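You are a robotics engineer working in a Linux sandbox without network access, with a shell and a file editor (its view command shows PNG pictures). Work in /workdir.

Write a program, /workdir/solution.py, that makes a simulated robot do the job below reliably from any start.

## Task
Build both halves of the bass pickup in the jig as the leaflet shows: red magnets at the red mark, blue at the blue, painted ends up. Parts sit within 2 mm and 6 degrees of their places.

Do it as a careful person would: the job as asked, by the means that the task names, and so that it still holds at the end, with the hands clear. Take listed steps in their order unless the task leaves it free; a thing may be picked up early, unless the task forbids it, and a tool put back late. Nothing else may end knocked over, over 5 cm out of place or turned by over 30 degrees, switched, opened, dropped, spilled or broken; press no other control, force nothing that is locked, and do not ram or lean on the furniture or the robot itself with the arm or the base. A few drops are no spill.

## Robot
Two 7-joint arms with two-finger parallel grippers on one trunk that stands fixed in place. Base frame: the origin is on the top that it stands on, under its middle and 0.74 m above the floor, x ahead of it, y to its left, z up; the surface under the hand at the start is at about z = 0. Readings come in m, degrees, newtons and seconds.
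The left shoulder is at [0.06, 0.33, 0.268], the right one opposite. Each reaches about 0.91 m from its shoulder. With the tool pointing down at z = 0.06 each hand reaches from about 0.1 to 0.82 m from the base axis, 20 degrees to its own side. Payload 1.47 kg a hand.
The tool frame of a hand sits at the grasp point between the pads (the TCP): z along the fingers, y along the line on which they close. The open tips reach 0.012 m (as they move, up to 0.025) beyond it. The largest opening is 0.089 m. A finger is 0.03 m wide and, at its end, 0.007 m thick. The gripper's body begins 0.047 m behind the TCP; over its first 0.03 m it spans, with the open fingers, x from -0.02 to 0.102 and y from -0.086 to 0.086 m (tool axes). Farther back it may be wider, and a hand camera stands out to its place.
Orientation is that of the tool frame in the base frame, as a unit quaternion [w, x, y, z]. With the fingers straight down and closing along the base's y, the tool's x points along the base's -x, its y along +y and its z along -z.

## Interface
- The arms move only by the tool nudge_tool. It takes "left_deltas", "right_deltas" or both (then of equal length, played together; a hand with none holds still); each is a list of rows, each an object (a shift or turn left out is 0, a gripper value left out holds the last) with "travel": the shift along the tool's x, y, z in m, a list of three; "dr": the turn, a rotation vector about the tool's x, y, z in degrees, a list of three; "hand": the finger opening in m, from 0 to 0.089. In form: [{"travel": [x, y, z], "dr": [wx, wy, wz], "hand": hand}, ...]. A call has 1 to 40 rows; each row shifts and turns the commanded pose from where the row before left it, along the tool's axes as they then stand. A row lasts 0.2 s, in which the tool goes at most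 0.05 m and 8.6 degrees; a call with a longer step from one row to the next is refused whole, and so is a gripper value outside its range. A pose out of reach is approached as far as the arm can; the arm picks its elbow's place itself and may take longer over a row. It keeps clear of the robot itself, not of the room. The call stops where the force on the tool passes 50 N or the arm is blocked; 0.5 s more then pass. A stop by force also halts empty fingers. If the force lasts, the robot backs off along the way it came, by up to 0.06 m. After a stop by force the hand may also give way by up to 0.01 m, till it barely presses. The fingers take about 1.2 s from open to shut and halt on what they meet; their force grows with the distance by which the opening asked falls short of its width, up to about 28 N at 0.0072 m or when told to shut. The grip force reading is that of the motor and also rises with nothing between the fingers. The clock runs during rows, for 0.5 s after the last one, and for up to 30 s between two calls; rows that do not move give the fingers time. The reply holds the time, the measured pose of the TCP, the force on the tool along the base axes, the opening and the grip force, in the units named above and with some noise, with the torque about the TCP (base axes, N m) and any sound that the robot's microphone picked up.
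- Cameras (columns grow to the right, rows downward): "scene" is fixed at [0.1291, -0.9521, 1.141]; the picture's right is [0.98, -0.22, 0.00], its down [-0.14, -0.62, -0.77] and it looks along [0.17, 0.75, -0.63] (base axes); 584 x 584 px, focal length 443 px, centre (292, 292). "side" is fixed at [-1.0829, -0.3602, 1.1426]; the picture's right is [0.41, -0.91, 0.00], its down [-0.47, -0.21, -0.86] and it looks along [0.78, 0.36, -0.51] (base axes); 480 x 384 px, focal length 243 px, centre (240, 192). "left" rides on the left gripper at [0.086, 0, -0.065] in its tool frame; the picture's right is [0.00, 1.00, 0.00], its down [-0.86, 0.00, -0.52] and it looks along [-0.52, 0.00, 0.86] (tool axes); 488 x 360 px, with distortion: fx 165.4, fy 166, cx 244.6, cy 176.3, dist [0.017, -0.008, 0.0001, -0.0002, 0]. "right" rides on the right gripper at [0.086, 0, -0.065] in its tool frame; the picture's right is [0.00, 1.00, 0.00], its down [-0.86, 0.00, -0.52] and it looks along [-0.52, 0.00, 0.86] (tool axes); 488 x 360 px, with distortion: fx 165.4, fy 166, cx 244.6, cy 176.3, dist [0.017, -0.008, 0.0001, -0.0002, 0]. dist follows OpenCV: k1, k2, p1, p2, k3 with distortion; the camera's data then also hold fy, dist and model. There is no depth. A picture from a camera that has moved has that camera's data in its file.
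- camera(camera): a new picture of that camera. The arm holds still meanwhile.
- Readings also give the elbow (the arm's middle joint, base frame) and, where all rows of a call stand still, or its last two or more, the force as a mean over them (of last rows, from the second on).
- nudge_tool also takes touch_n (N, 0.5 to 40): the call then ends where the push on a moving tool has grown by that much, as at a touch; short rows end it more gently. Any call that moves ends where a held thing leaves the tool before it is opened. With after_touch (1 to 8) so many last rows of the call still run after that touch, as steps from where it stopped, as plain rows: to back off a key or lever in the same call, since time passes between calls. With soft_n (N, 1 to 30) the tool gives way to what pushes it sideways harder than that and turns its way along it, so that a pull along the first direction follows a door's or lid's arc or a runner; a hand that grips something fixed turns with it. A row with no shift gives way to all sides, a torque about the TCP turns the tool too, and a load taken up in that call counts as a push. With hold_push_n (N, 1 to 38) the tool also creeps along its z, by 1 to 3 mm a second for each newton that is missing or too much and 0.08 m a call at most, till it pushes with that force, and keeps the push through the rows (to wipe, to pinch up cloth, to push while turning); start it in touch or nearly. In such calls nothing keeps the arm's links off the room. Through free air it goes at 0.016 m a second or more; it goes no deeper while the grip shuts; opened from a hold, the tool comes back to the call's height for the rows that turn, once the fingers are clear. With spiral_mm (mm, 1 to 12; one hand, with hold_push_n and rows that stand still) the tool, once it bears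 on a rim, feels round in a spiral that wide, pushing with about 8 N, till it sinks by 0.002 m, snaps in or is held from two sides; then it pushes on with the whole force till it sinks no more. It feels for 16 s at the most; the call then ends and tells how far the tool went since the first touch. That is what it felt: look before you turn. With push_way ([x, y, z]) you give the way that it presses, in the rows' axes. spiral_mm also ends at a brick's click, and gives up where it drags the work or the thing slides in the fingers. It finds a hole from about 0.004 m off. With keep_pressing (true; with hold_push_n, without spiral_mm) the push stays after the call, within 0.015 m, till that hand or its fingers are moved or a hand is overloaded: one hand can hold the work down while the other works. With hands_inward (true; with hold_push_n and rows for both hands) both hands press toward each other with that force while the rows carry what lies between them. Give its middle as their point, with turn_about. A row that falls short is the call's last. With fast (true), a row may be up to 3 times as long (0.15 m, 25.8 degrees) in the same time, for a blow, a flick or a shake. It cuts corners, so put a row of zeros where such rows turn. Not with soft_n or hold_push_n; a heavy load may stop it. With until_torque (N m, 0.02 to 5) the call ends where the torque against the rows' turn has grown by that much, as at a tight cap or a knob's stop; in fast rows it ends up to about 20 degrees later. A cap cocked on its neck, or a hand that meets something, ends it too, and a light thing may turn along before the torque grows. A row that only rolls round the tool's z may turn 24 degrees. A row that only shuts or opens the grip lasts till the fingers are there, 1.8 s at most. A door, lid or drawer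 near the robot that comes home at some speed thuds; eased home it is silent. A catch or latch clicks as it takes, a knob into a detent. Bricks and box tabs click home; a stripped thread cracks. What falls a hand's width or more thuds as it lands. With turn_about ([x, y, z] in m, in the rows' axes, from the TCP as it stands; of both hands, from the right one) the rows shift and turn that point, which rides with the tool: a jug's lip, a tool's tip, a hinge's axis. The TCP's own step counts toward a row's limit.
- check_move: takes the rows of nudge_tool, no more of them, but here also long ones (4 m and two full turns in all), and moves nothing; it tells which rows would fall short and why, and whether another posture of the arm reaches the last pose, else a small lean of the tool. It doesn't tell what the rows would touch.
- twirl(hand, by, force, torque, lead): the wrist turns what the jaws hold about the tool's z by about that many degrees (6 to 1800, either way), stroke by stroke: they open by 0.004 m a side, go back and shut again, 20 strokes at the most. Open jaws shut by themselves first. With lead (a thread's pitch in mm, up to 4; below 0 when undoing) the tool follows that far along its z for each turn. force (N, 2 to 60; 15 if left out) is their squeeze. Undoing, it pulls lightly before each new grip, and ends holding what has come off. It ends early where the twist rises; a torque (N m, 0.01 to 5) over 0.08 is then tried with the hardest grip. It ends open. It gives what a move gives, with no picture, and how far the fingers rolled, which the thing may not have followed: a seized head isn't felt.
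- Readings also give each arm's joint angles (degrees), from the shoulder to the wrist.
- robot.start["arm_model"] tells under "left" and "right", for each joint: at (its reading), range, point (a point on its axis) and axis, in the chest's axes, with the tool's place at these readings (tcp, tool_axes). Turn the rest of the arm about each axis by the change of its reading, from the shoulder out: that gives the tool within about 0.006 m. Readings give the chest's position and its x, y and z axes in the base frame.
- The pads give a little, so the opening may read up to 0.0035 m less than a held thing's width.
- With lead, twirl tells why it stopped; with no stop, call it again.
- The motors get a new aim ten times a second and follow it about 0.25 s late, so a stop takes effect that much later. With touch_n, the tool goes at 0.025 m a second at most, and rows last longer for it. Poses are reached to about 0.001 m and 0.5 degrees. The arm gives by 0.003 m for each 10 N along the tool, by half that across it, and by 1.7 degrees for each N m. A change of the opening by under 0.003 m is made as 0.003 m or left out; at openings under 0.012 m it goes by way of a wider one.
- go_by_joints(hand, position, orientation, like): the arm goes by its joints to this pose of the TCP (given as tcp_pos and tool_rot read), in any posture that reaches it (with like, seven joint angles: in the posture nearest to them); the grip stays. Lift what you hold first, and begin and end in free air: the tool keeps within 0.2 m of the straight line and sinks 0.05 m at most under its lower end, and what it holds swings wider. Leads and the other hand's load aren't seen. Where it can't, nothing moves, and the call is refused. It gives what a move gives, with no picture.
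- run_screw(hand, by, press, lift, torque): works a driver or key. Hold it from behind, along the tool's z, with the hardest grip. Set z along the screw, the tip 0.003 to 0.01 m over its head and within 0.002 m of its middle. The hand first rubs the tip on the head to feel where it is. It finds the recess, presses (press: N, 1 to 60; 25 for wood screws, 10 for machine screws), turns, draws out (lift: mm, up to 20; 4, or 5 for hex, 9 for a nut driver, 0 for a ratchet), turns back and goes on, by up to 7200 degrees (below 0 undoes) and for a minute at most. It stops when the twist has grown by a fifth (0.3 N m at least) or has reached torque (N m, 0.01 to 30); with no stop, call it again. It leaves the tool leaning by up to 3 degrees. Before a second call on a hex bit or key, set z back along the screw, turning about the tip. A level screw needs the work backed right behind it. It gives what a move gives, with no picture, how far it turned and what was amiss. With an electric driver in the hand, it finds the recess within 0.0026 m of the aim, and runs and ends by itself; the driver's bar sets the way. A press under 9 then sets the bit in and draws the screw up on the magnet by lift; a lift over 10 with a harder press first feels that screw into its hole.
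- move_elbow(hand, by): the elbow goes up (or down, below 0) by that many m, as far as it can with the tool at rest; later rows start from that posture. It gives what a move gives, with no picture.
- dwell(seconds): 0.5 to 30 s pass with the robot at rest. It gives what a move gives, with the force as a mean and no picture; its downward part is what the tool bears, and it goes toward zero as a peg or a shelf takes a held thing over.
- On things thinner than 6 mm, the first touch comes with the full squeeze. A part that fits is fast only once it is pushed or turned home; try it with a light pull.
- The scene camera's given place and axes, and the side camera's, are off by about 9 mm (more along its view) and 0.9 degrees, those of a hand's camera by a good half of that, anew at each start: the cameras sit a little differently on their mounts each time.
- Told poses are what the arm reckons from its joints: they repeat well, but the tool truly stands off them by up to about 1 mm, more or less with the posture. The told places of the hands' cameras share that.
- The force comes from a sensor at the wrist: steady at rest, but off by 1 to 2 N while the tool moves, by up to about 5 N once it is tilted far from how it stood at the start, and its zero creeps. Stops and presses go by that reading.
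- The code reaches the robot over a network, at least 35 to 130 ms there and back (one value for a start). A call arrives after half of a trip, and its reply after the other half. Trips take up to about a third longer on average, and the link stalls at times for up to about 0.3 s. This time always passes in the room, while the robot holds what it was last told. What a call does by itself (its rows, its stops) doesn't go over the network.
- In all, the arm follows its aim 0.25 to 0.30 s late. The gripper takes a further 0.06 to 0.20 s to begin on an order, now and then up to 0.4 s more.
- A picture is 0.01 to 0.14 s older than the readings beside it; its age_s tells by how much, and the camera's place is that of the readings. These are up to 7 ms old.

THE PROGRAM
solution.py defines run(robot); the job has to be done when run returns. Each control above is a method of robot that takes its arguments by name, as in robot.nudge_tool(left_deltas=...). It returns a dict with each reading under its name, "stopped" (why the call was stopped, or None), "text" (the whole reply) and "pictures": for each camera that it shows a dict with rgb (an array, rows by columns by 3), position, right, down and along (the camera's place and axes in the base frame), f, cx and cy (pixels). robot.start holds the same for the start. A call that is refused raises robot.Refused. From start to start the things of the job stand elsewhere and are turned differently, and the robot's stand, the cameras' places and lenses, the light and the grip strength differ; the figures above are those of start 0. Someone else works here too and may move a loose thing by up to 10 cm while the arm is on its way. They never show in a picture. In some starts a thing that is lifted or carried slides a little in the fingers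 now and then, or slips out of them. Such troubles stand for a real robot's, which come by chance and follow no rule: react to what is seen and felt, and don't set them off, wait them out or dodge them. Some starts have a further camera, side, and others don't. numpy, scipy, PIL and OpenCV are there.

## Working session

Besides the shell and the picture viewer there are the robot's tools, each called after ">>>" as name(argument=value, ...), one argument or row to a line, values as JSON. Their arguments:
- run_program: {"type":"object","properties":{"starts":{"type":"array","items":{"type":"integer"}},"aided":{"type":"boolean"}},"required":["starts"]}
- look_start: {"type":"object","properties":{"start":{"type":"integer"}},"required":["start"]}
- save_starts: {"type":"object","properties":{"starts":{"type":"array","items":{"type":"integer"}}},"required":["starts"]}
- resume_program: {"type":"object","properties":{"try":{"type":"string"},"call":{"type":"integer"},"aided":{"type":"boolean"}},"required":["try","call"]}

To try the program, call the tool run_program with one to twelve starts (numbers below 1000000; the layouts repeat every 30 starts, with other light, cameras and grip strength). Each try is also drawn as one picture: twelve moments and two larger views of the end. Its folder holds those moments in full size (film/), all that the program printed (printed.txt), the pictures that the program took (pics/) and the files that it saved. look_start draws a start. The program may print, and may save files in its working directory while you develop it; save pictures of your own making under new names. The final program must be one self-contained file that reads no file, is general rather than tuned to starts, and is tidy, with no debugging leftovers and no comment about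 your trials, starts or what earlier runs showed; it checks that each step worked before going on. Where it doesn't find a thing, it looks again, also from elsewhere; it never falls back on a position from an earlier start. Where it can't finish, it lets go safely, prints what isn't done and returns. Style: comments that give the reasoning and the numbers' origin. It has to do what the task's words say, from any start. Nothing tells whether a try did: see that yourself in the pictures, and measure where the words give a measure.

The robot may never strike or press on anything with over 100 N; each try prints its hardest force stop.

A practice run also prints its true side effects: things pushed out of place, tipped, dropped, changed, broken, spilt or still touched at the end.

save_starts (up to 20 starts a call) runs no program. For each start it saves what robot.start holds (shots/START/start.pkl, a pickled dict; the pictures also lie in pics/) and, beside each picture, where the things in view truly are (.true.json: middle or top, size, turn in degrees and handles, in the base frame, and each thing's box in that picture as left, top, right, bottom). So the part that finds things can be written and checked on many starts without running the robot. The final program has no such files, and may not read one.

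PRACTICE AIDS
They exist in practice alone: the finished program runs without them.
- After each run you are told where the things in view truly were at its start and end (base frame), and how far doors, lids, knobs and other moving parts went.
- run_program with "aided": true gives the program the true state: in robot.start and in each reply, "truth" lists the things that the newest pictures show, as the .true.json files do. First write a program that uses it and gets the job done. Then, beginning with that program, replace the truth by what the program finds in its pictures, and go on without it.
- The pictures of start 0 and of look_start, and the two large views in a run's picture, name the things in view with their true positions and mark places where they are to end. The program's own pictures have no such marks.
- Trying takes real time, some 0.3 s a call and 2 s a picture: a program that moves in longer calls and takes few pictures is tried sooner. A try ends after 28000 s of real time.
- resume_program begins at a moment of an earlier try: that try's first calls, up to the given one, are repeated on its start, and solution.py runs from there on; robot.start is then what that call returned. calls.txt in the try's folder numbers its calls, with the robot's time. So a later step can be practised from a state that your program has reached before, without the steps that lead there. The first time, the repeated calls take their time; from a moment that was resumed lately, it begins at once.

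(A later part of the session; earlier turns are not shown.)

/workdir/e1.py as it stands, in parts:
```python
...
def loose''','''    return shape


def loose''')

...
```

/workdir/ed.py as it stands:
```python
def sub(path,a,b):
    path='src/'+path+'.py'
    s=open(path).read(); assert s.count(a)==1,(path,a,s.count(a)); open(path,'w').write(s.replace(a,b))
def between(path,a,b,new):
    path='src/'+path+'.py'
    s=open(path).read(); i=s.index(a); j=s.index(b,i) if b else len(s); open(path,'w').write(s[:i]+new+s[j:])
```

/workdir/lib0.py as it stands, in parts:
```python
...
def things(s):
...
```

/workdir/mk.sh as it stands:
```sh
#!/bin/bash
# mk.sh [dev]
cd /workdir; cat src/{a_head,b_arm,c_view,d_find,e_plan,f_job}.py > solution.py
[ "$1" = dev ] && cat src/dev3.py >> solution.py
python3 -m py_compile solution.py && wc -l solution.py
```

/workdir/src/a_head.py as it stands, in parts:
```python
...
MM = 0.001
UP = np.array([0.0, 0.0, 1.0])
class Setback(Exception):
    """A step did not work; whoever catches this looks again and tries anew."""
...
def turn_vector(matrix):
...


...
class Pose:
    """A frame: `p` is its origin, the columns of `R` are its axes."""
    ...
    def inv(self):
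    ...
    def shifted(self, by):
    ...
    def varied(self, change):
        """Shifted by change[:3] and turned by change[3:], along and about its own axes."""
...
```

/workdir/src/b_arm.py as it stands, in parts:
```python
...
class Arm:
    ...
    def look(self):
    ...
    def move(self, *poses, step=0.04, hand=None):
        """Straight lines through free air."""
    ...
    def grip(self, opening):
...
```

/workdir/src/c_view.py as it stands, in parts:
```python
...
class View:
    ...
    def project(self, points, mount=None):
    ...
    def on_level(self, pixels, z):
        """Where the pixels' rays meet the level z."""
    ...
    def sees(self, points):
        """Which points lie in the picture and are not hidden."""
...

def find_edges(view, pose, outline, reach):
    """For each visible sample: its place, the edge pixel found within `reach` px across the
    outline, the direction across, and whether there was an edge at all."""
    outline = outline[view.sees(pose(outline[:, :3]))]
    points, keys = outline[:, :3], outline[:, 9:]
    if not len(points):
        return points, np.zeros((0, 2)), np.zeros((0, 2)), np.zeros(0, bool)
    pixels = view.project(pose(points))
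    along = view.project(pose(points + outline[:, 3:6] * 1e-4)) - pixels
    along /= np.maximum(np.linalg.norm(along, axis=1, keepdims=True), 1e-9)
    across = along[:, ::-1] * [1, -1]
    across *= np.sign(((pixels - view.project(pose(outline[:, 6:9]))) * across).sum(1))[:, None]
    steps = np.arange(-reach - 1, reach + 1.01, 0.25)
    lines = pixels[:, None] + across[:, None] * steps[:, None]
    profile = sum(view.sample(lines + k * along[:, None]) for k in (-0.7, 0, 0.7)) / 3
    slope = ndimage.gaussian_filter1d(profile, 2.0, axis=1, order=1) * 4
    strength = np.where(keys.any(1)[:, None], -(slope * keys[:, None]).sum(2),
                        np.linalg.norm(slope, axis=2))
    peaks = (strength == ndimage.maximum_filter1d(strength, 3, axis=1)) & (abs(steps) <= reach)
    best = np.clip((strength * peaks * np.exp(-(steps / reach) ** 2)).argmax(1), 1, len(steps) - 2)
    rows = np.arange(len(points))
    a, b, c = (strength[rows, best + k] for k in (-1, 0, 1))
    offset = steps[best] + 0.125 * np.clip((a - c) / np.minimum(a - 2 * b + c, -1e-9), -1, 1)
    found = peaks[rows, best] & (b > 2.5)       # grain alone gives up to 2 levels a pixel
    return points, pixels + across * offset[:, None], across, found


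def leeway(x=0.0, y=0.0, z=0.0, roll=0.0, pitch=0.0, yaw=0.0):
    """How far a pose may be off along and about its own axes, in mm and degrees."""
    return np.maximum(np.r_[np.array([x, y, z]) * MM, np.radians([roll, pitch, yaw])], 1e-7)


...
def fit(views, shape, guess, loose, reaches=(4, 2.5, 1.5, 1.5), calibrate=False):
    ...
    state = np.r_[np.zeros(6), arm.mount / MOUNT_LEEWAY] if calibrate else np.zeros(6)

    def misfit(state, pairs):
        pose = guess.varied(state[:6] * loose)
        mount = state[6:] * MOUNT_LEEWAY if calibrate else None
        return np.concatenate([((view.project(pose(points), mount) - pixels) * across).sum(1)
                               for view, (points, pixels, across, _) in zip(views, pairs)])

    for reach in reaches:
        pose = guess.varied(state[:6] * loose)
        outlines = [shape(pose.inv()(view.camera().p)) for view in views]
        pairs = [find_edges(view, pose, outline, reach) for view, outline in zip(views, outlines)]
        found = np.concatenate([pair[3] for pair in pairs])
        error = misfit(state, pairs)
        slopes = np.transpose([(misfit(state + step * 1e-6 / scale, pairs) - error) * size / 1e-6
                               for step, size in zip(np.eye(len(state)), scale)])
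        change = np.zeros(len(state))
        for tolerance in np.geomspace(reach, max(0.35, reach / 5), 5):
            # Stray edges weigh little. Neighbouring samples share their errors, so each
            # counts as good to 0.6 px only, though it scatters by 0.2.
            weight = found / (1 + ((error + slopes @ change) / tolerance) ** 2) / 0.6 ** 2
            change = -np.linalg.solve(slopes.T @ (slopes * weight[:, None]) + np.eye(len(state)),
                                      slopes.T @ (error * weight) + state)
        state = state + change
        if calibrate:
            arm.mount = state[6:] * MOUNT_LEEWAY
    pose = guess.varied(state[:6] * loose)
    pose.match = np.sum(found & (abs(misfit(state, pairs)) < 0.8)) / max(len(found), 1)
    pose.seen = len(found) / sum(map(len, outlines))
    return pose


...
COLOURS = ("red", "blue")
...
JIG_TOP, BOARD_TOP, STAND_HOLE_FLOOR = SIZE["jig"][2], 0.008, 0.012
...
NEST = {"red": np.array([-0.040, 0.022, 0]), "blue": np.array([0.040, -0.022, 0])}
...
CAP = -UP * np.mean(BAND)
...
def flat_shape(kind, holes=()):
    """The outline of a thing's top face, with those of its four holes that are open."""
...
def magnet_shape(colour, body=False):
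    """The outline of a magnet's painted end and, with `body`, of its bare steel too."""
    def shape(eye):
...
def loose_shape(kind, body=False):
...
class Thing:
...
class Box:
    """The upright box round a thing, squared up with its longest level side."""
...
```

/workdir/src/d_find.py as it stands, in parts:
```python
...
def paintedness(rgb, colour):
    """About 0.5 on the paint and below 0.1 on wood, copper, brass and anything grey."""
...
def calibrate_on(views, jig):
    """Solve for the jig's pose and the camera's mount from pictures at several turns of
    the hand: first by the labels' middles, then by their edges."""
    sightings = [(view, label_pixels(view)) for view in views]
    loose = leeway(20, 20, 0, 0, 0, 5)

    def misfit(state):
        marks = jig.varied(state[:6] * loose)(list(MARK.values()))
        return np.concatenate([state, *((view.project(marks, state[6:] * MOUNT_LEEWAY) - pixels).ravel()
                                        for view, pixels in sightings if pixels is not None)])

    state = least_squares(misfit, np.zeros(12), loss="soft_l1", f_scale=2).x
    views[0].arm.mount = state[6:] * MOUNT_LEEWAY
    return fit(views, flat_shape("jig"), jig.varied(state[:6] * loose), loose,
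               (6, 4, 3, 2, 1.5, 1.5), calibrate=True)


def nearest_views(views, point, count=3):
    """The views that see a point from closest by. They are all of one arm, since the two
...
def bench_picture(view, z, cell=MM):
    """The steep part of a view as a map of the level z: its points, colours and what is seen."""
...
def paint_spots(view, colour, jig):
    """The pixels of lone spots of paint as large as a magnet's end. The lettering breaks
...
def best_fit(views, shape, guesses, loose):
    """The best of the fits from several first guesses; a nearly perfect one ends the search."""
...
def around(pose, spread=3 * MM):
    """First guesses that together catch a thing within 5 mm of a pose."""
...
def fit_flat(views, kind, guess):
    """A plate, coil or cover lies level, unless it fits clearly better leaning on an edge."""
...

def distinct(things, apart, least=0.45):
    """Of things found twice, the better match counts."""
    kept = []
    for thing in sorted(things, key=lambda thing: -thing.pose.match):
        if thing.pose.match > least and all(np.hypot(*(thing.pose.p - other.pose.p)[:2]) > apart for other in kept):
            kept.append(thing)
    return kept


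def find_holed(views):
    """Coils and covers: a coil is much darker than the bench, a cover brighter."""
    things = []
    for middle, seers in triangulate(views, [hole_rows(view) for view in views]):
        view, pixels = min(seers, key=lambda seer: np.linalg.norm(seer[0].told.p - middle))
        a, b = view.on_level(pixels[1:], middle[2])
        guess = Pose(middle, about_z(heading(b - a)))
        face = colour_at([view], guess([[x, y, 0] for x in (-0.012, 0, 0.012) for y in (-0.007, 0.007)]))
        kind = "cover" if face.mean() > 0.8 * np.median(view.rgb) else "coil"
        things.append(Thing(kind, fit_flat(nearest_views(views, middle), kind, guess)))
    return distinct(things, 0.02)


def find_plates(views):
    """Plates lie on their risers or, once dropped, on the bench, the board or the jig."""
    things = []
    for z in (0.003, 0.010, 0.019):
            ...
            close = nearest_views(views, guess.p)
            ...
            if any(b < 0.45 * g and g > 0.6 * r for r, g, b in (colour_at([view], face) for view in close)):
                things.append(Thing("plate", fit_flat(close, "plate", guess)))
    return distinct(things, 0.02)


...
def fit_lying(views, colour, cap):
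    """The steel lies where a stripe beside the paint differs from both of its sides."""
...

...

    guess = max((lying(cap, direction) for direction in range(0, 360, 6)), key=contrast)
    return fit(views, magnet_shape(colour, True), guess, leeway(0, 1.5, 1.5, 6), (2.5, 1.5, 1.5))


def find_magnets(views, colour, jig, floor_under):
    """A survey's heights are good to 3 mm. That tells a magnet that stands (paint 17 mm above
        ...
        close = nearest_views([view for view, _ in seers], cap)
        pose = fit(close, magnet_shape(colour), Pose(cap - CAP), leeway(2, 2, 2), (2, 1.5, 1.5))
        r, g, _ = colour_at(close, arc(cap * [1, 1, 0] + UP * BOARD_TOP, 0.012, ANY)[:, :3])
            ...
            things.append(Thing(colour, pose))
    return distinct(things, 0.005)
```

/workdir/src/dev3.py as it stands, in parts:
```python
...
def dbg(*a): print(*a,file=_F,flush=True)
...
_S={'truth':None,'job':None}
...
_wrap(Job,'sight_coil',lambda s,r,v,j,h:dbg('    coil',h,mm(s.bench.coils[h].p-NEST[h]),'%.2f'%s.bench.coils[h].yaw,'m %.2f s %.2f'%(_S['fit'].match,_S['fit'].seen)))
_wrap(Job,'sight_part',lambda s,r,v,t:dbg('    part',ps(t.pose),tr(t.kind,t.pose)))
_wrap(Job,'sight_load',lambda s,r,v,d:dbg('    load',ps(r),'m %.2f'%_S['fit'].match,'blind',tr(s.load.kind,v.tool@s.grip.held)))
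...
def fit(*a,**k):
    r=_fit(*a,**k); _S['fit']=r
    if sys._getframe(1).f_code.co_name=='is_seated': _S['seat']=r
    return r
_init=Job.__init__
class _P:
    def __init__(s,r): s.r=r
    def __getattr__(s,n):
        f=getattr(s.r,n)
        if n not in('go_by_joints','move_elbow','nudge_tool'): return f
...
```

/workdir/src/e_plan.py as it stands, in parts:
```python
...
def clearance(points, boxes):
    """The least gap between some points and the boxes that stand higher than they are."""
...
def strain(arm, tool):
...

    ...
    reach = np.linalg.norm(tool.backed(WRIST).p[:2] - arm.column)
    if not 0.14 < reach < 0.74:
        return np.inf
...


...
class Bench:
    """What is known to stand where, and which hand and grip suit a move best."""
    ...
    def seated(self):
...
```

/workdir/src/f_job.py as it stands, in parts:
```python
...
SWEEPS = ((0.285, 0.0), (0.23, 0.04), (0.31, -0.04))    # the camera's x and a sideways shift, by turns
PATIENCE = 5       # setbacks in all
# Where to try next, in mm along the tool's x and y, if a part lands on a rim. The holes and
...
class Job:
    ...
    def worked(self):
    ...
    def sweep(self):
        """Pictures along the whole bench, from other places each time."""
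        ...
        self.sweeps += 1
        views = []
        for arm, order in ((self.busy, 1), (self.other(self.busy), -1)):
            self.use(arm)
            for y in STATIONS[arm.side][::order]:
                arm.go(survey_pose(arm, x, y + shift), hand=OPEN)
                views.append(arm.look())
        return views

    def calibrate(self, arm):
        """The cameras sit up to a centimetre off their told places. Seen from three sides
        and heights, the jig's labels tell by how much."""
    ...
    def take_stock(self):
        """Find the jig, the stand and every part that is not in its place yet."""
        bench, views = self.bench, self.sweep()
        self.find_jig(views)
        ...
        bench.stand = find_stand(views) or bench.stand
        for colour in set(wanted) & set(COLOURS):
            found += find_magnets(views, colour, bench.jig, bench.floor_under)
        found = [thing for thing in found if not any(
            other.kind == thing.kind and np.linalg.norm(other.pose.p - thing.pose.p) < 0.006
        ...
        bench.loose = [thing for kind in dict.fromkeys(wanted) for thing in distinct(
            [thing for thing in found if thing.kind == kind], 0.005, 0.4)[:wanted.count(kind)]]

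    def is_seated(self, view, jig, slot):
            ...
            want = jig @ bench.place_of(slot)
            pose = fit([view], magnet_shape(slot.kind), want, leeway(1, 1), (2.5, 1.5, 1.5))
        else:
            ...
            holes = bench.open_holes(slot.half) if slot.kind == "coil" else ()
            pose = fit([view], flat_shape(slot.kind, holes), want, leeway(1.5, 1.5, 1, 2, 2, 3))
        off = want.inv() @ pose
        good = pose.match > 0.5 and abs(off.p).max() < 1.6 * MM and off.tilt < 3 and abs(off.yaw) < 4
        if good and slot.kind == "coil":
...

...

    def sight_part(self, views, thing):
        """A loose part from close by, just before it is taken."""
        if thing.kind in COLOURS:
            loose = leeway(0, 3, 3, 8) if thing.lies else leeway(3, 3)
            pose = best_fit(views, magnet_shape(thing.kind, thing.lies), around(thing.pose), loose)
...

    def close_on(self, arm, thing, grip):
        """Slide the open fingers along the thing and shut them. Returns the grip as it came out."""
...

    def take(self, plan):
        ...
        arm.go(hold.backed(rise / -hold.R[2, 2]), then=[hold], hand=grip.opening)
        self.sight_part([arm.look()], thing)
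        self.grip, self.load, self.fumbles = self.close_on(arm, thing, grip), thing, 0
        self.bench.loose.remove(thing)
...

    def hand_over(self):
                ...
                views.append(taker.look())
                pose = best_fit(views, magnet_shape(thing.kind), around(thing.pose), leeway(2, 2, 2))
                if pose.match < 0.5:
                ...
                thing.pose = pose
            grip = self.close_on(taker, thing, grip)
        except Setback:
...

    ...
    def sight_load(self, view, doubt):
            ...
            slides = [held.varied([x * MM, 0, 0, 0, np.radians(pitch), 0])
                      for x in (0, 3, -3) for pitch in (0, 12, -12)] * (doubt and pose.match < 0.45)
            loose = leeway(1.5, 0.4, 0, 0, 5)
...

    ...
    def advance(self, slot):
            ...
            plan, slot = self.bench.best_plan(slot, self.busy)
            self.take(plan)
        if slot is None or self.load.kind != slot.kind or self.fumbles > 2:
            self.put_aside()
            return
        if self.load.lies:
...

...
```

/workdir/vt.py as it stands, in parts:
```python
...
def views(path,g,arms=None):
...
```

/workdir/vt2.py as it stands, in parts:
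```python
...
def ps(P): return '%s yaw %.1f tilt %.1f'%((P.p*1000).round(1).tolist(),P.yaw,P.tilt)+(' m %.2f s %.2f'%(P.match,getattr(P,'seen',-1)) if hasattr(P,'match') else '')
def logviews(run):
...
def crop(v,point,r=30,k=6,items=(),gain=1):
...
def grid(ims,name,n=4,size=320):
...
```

```bash
cd /workdir; python3 - <<'E'
from ed import *
sub('c_view','def find_edges(view, pose, outline, reach):','def find_edges(view, pose, outline, reach, swell):')
sub('c_view','''    outline, the direction across, and whether there was an edge at all."""''','''    outline (grown by `swell` px), the direction across, and whether there was an edge at all."""''')
sub('c_view','''    steps = np.arange(-reach - 1''','''    pixels = pixels + across * swell
    steps = np.arange(-reach - 1''')
between('c_view','def leeway(','    for reach in reaches:','''def leeway(x=0.0, y=0.0, z=0.0, roll=0.0, pitch=0.0, yaw=0.0, swell=0.0):
    """How far a pose may be off along and about its own axes, in mm and degrees, and by how
    many pixels the thing may look larger or smaller all round."""
    return np.maximum(np.r_[np.array([x, y, z]) * MM, np.radians([roll, pitch, yaw]), swell], 1e-7)


MOUNT_LEEWAY = leeway(6, 6, 6, 0.6, 0.6, 0.6)[:6]       # the makers' figures for a hand's camera
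BLEED = 0.6     # in a soft picture, a bright bench eats up to a pixel into a magnet's paint


def fit(views, shape, guess, loose, reaches=(4, 2.5, 1.5, 1.5), calibrate=False):
    """The pose at which a shape's outline lies best on the edges in the views.

    `shape(eye)` gives the outline as seen from a point in its own frame. With `calibrate`
    the camera's mount is solved for, too. The pose gets a `match`: the share of the visible
    outline that lies within 0.8 px of an edge, and `seen`: the share that is visible."""
    arm = views[0].arm
    scale = np.r_[loose, MOUNT_LEEWAY] if calibrate else loose
    state = np.r_[np.zeros(7), arm.mount / MOUNT_LEEWAY] if calibrate else np.zeros(7)

    def misfit(state, pairs):
        change, swell, mount = np.split(state * scale, [6, 7])
        pose, mount = guess.varied(change), mount if calibrate else None
        return swell + np.concatenate([((view.project(pose(points), mount) - pixels) * across).sum(1)
                                       for view, (points, pixels, across, _) in zip(views, pairs)])

''')
sub('c_view','''        pose = guess.varied(state[:6] * loose)
        outlines =''','''        pose, swell = guess.varied((state * scale)[:6]), state[6] * scale[6]
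        outlines =''')
sub('c_view','find_edges(view, pose, outline, reach) for','find_edges(view, pose, outline, reach, swell) for')
sub('c_view','''            arm.mount = state[6:] * MOUNT_LEEWAY
    pose = guess.varied(state[:6] * loose)''','''            arm.mount = state[7:] * MOUNT_LEEWAY
    pose = guess.varied((state * scale)[:6])''')
sub('d_find','marks = jig.varied(state[:6] * loose)(','marks = jig.varied(state[:6] * loose[:6])(')
sub('d_find','jig.varied(state[:6] * loose), loose,','jig.varied(state[:6] * loose[:6]), loose,')
sub('d_find','guess, leeway(0, 1.5, 1.5, 6), (2.5','guess, leeway(0, 1.5, 1.5, 6, swell=BLEED), (2.5')
sub('d_find','Pose(cap - CAP), leeway(2, 2, 2), (2','Pose(cap - CAP), leeway(2, 2, 2, swell=BLEED), (2')
sub('f_job','loose = leeway(0, 3, 3, 8) if thing.lies else leeway(3, 3)','loose = leeway(0, 3, 3, 8, swell=BLEED) if thing.lies else leeway(3, 3, swell=BLEED)')
sub('f_job','want, leeway(1, 1), (2.5','want, leeway(1, 1, swell=BLEED), (2.5')
sub('f_job','around(thing.pose), leeway(2, 2, 2))','around(thing.pose), leeway(2, 2, 2, swell=BLEED))')
E
cat > t11.py <<'E'
from vt2 import *
NAMES={'plate':'plate','coil':'wound','cover':'cover','red':'north','blue':'south'}
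RUNS=['019_start10','019_start19','022_start1','022_start21','022_start12']
for r in RUNS:
    V=logviews(r); o=[]
    for v in V:
        if v.tag=='take':
            for t in v.truth:
                for k in COLOURS:
                    if NAMES[k] in t['name'] and t['tilt']<5 and np.linalg.norm(t['centre'][:2]-v.tool.p[:2])<.013:
                        T=Pose(np.array(t['centre'])+UP*.01); s=''
                        for sw in (0,BLEED):
                            P=best_fit([v],magnet_shape(k),around(T.shifted([.001,-.001,0])),leeway(3,3,swell=sw)); s+=' %.0f/%.1f'%(P.match*100,np.linalg.norm(P.p-T.p)*1000)
                        o.append(k[0]+s)
    print(r,' | '.join(o))
for r in RUNS:
    V=logviews(r)
    for v in V:
        if v.tag in('seat','audit'):
            f=v.st['filled']
            for n,h in enumerate(COLOURS):
                if f[n] and not f[n+2] or (r=='022_start1' and v.i==34 and n==0):
                    J=best_fit([v],flat_shape('jig'),around(v.jig),leeway(3,3,1,.3,.3,2)); want=J@Pose(NEST[h]+UP*.002)
                    if np.linalg.norm((want.p-v.tool.p)[:2])>.045: continue
                    t=min([t for t in v.truth if 'plate' in t['name']],key=lambda t:np.linalg.norm(t['centre']-want.p))
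                    s=''
                    for lw in (leeway(1.5,1.5,1,2,2,3),leeway(2,2,0,0,0,3,swell=.5),leeway(2,2,2,5,5,3,swell=.3)):
                        P=best_fit([v],flat_shape('plate'),around(want,.0015),lw); off=want.inv()@P
                        s+=' | %s y%.1f t%.1f m%.2f'%((off.p*1000).round(1),off.yaw,off.tilt,P.match)
                    print(r[4:],v.i,v.tag,h,'T',t['tilt'],s)
E
python3 t11.py
```

```text
019_start10 r 100/0.9 100/0.9 | r 92/0.5 100/0.6 | r 100/0.6 100/0.5 | r 96/0.3 100/0.3 | b 100/1.1 100/1.1 | b 100/1.0 100/1.0 | b 100/0.6 100/0.6 | b 100/0.4 100/0.3
019_start19 r 100/0.5 100/0.5 | r 100/0.5 100/0.5 | r 100/0.5 100/0.4 | r 100/1.1 100/1.1 | b 100/0.7 100/0.7 | b 100/0.8 100/0.8 | b 100/0.6 100/0.6 | b 100/0.5 100/0.5
022_start1 r 77/0.7 100/0.5 | r 65/0.5 85/2.1 | b 100/0.5 100/0.4 | b 100/0.6 100/0.6 | b 100/0.7 100/0.7 | b 100/0.7 100/0.7
022_start21 r 46/1.5 96/0.5 | r 88/0.5 100/0.5 | r 100/1.4 100/1.4 | r 65/0.6 100/0.8 | b 100/0.8 100/0.8 | b 100/0.8 100/0.8 | b 88/0.5 96/0.4
022_start12 r 100/0.3 100/0.3 | r 100/0.1 100/0.1 | r 50/2.4 100/1.2
start10 25 seat red T 0  | [ 0.4 -0.3  0.7] y0.0 t0.6 m1.00 | [ 0.  -0.3  0. ] y0.0 t0.0 m1.00 | [ 0.2 -0.3  0.2] y0.1 t1.2 m1.00
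start10 28 seat blue T 0  | [-0.3 -0.3  0.9] y0.3 t0.7 m1.00 | [-0.8 -0.2  0. ] y0.3 t0.0 m1.00 | [-0.5 -0.2  0.5] y0.3 t0.9 m1.00
start10 151 audit blue T 0  | [ 2.8  1.  -0.7] y0.2 t3.1 m0.77 | [3.  1.4 0. ] y-0.2 t0.0 m0.75 | [ 2.8  0.9 -0.8] y0.4 t5.9 m0.82
start19 16 seat red T 0  | [-0.2  0.3  0.7] y0.0 t0.5 m1.00 | [ 0.1  0.3 -0. ] y-0.0 t0.0 m1.00 | [-0.1  0.3  0.6] y0.0 t0.9 m1.00
start19 24 seat blue T 0  | [-0.3 -0.2  0.9] y-0.1 t0.6 m1.00 | [ 0.1 -0.1 -0. ] y-0.2 t0.0 m1.00 | [-0.1 -0.1  0.6] y-0.1 t0.9 m1.00
start1 34 audit red T 5  | [ 2.2 -0.2  3.5] y1.4 t4.5 m0.98 | [ 2.8  1.1 -0. ] y2.8 t0.0 m0.88 | [ 2.2 -0.2  3.6] y0.9 t5.2 m0.95
start1 37 seat blue T 0  | [-0.1 -0.2  1. ] y0.6 t0.5 m0.98 | [-0.5 -0.3 -0. ] y0.5 t0.0 m0.98 | [-0.3 -0.2  0.6] y0.6 t0.8 m0.98
start1 47 audit red T 5  | [2.4 0.1 3. ] y0.7 t4.8 m0.95 | [ 2.6  1.1 -0. ] y2.4 t0.0 m0.85 | [2.3 0.1 3.2] y0.3 t5.8 m1.00
start1 48 audit blue T 0  | [-0.4 -0.9  1. ] y0.0 t1.4 m0.92 | [-0.1 -0.6  0. ] y0.1 t0.0 m0.90 | [-0.3 -0.9  0.9] y0.1 t0.6 m0.92
start21 16 seat red T 0  | [-0.1 -0.   0.9] y0.1 t1.1 m0.98 | [ 0.4 -0.  -0. ] y0.1 t0.0 m0.98 | [ 0.  -0.   0.8] y0.1 t1.8 m0.98
start21 19 seat blue T 0  | [-0.6  0.1  0.8] y-0.0 t0.8 m1.00 | [-0.2  0.1 -0. ] y-0.0 t0.0 m1.00 | [-0.4  0.1  0.5] y0.0 t1.3 m1.00
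start12 16 seat red T 0  | [ 0.1 -0.   0.3] y-0.5 t0.5 m1.00 | [ 0. -0. -0.] y-0.5 t0.0 m1.00 | [ 0.1 -0.   0.4] y-0.5 t1.3 m1.00
start12 19 seat blue T 0  | [-0.5 -0.1  0.4] y0.1 t0.5 m1.00 | [-0.7 -0.1  0. ] y0.2 t0.0 m1.00 | [-0.4 -0.1  0.5] y0.1 t0.7 m1.00
```

```bash
cd /workdir; cat > t9.py <<'E'
from vt2 import *
NAMES={'red':'north','blue':'south'}
ims=[]
for r in ('022_start1','022_start12','022_start21'):
    for v in logviews(r):
        if v.tag=='take':
            for t in v.truth:
                k='red'
                if NAMES[k] in t['name'] and t['tilt']<5 and t['centre'][2]<.015 and np.linalg.norm(t['centre'][:2]-v.tool.p[:2])<.013:
                    T=Pose(np.array(t['centre'])+UP*.01)
                    Ps=[fit([v],magnet_shape(k),g,leeway(3,3,swell=BLEED)) for g in around(T.shifted([.001,-.001,0]))]
                    print(r,v.i,' '.join('%.0f/%.1f'%(P.match*100,np.linalg.norm(P.p-T.p)*1000) for P in Ps))
                    P=max(Ps,key=lambda P:P.match)
                    ims+=[crop(v,T.p,13,12,[(P,magnet_shape(k))],1.3)]
grid(ims,'b',5,260)
E
python3 t9.py
```

```text
022_start1 76 73/1.9 77/0.7 81/2.0 77/0.7 77/0.7 77/0.8 77/2.0 85/2.1 77/2.1
022_start12 32 100/1.2 100/1.1 100/1.2 100/1.2 100/1.1 100/1.2 100/1.2 100/1.1 100/1.2
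022_start21 26 96/0.5 96/0.4 92/0.5 96/0.4 96/0.4 92/0.5 96/0.5 96/0.4 96/0.5
022_start21 50 100/1.4 100/1.4 100/1.4 100/1.5 100/1.4 100/1.5 100/1.4 100/1.4 100/1.4
022_start21 53 100/0.8 100/0.8 100/0.9 100/0.8 100/0.9 100/0.9 100/0.8 100/0.8 100/0.8
```

View /workdir/v/b.png

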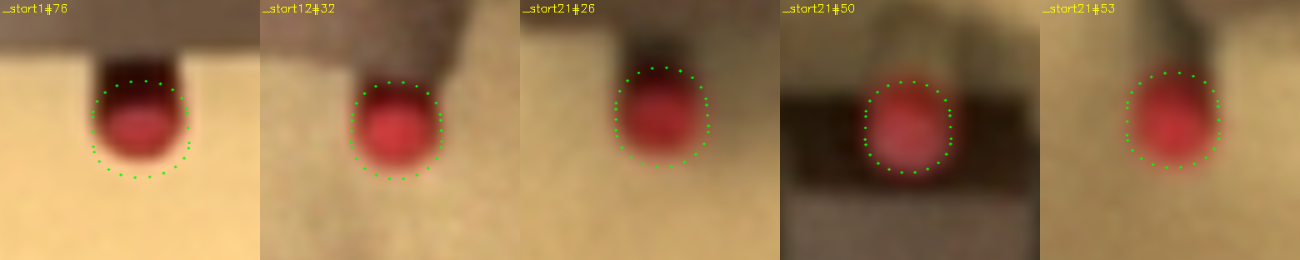

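```bash
cd /workdir; cat > t9.py <<'E'
from vt2 import *
V=logviews('022_start21')
arms={}; 
for v in V[::-1]: v.arm=arms.setdefault(v.arm.side,v.arm)
cap=np.array([.345,-.2235,.0225]); J=V[-1].jig
for v in V[79:]:
    if not v.sees(cap[None])[0] or np.linalg.norm(v.told.p-cap)>.33: continue
    grid_,col,seen=bench_picture(v,JIG_TOP); paint=paintedness(col.clip(0),'blue')
    u=v.project(cap); sp=[s[0] for s in paint_spots(v,'blue',J)]
    d=min([np.linalg.norm(s-u) for s in sp],default=99)
    g=v.on_level(u,JIG_TOP)[0]; i,j=np.unravel_index(np.linalg.norm(grid_-g,axis=2).argmin(),paint.shape)
    r=4; xx,xy,yy=(ndimage.gaussian_filter(np.maximum(paint,-.1),.6*r,o)*(.6*r)**2 for o in((2,0),(1,1),(0,2))); ro=-(xx+yy)/2-np.hypot((xx-yy)/2,xy)
    print(v.i,v.tag,v.arm.side,'dist %.2f'%np.linalg.norm(v.told.p-cap),'spot px %.1f'%d,'paint %.2f round %.3f'%(paint[i-4:i+5,j-4:j+5].max(),ro[i-4:i+5,j-4:j+5].max()) if 4<i<len(paint)-5 and 4<j<len(paint)-5 else 'out')
B=Bench([]); B.jig=J; B.coils=V[-1].coils
for s,f in zip(B.slots,V[-1].st['filled']): s.filled=f
for S in (V[79:87],V[79:90],V[90:98],V[90:101]):
    print([ps(t.pose) for t in find_magnets(S,'blue',J,B.floor_under) if t.pose.p[0]>.32])
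E
python3 t9.py
```

```text
84 sweep right dist 0.28 spot px 2.8 paint 0.37 round 0.052
85 sweep right dist 0.23 spot px 1.0 paint 0.34 round 0.066
86 sweep right dist 0.25 spot px 0.9 paint 0.37 round 0.069
87 audit right dist 0.22 spot px 41.6 out
88 audit right dist 0.16 spot px 2.7 paint 0.38 round 0.073
89 audit right dist 0.13 spot px 2.7 paint 0.53 round 0.101
90 sweep right dist 0.29 spot px 0.2 paint 0.26 round 0.048
91 sweep right dist 0.25 spot px 1.3 paint 0.28 round 0.060
92 sweep right dist 0.28 spot px 1.8 paint 0.22 round 0.037
98 audit left dist 0.21 spot px 31.2 out
99 audit left dist 0.16 spot px 2.0 paint 0.48 round 0.079
100 audit left dist 0.13 spot px 2.3 paint 0.54 round 0.109
['[345.7, -219.9, 22.0] yaw 111.7 tilt 90.0 m 0.53 s 1.00']
['[347.6, -226.5, 22.0] yaw 139.3 tilt 90.0 m 0.53 s 1.00']
['[348.5, -227.5, 22.0] yaw -46.3 tilt 90.0 m 0.51 s 1.00']
['[347.3, -221.5, 22.0] yaw -134.6 tilt 90.0 m 0.50 s 1.00']
```

```bash
cd /workdir; cat > e2.py <<'E'
from ed import *
sub('f_job','''for pitch in (0, 12, -12)] * (doubt and pose.match < 0.45)''','''for pitch in (0, 12, -12) if doubt and pose.match < 0.45]''')
sub('e_plan','if not 0.14 < reach < 0.74:','if not 0.14 < reach < 0.71:')
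sub('f_job','PATIENCE = 5       #','PATIENCE = 10      #')
sub('f_job','''            pose = fit([view], flat_shape(slot.kind, holes), want, leeway(1.5, 1.5, 1, 2, 2, 3))''','''            pose = best_fit([view], flat_shape(slot.kind, holes), around(want, 1.5 * MM), leeway(1.5, 1.5, 1, 2, 2, 3))''')
sub('f_job','''        good = pose.match > 0.5 and abs(off.p).max() < 1.6 * MM and off.tilt < 3 and abs(off.yaw) < 4''','''        # With one end on a bracket, a part tilts by 3 degrees or more.
        good = pose.match > 0.5 and abs(off.p).max() < 1.6 * MM and off.tilt < 2.5 and abs(off.yaw) < 4''')
between('f_job','    def sight_part(self','    def close_on','''    def sight_part(self, view, thing):
        """A loose part from close by, just before it is taken."""
        shape = loose_shape(thing.kind, thing.lies)
        if thing.lies:
            pose = best_fit([view], shape, around(thing.pose), leeway(0, 3, 3, 8, swell=BLEED))
            turned = fit_lying([view], thing.kind, pose(CAP))
            pose = turned if turned.match > pose.match + 0.05 else pose
        elif thing.kind in COLOURS:
            pose = best_fit([view], shape, around(thing.pose), leeway(3, 3, swell=BLEED))
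        else:
            pose = fit_flat([view], thing.kind, thing.pose)
        if pose.match < 0.5:
            raise Setback(f"a {thing.kind} part is not where it was")
        thing.pose = pose

''')
sub('f_job','''        self.sight_part([arm.look()], thing)
''','''        self.sight_part(arm.look(), thing)
        change = hold.inv() @ thing.pose @ grip.held.inv()
        if np.linalg.norm(change.p) > 0.012 or np.linalg.norm(turn_vector(change.R)) > np.radians(25):
            self.worked()       # it lies so differently that the grip has to be chosen anew
            return
''')
sub('f_job','''            self.take(plan)
        if slot is None''','''            self.take(plan)
        if not self.load:
            return
        if slot is None''')
between('f_job','''            views = []
            for back in''','''            grip = self.close_on(taker''','''            views = []
            for aside, back in ((0.04, 0.04), (-0.04, 0.04), (0, 0.014)):       # from either side, for the depth
                taker.move(thing.pose @ grip.held.inv() @ Pose([0, aside, -back]), step=0.02)
                views.append(taker.look())
                if len(views) > 1:
                    thing.pose = best_fit(views, magnet_shape(thing.kind), around(thing.pose),
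                                          leeway(2, 2, 2, swell=BLEED))
                    if thing.pose.match < 0.5:
                        raise Setback("the magnet is not where the other hand should hold it")
''')
sub('d_find','def distinct(things, apart, least=0.45):','def distinct(things, apart, least):')
sub('d_find','''        things.append(Thing(kind, fit_flat(nearest_views(views, middle), kind, guess)))
    return distinct(things, 0.02)''','''        things.append(Thing(kind, fit_flat(nearest_views(views, middle), kind, guess)))
    return distinct(things, 0.02, 0.45)''')
sub('d_find','''fit_flat(close, "plate", guess)))
    return distinct(things, 0.02)''','''fit_flat(close, "plate", guess)))
    return distinct(things, 0.02, 0.45)''')
sub('d_find','return distinct(things, 0.005)','return distinct(things, 0.005, 0.35)')
sub('f_job','0.005, 0.4)[:wanted','0.005, 0)[:wanted')
sub('f_job','''        bench, views = self.bench, self.sweep()''','''        bench, views = self.bench, self.sweep()''')
sub('dev3','''lambda s,r,v,t:dbg('    part',''','''lambda s,r,v,t:dbg('    part',''')
sub('dev3',"_S['fit']=r\n    if sys._getframe(1).f_code.co_name=='is_seated': _S['seat']=r\n    return r","""_S['fit']=r
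    if sys._getframe(1).f_code.co_name=='is_seated': _S['seat']=r
    return r
_bf=best_fit
def best_fit(*a,**k):
    r=_bf(*a,**k)
    if sys._getframe(1).f_code.co_name=='is_seated': _S['seat']=r
    return r""")
E
python3 e2.py && ./mk.sh dev; python3 t8.py 022_start21 022_start1 022_start12 2>&1 | grep -v "MISSED brass\|MISSED wound" | cut -c1-150
```

```text
1687 solution.py
== 022_start21 0 t 13.2 0
   cov86 coi86 coi86 cov84 pla98 pla84 red100 red100 red91 red62 blu100 blu88 blu79 blu68
== 022_start21 27 t 13.0 4
   cov97 coi80 cov77 coi74 red100 red96 red71 blu98 blu95 blu95 blu63
   MISSED north pole magnet [0.316, -0.507, 0.01] 0
== 022_start21 40 t 11.7 5
   cover m 0.75 d [-0.9  0.6 -1.9] tilt 0/9
   coi88 cov81 cov75 red100 red97 red88 red65 blu97 blu96 blu94 blu60
== 022_start1 0 t 11.2 0
   coi99 cov96 coi95 cov91 pla96 pla93 red94 red81 red77 red72 blu87 blu86 blu82 blu77
== 022_start1 15 t 11.1 0
   red m 0.54 d [-0.1 -2.6 -0. ] tilt 90/90
   cov98 coi97 cov94 coi89 pla85 pla83 red97 red96 red83 red54 blu92 blu91 blu86 blu77
== 022_start1 26 t 9.9 0
   coi97 cov95 cov94 coi91 pla93 red100 red79 red77 red72 blu100 blu100 blu72 blu71
== 022_start12 0 t 10.8 0
   red m 0.52 FALSE [0.225 0.267 0.004]
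   cov100 coi97 cov96 coi92 pla100 pla99 red100 red92 red82 red60 red52 blu92 blu91 blu71 blu61
```

```bash
cd /workdir; python3 - <<'E'
from ed import *
sub('f_job','''        for colour in set(wanted) & set(COLOURS):
            found += find_magnets(views, colour, bench.jig, bench.floor_under)
''','''        coils = [Box("coil", thing.pose) for thing in found + bench.seated() if thing.kind == "coil"]
        for colour in set(wanted) & set(COLOURS):       # a glint on a coil's copper can pass for red paint
            found += [thing for thing in find_magnets(views, colour, bench.jig, bench.floor_under)
                      if clearance(thing.pose([CAP]), coils) > 1.5 * MM]
''')
E
./mk.sh dev
```

```text
1689 solution.py
```

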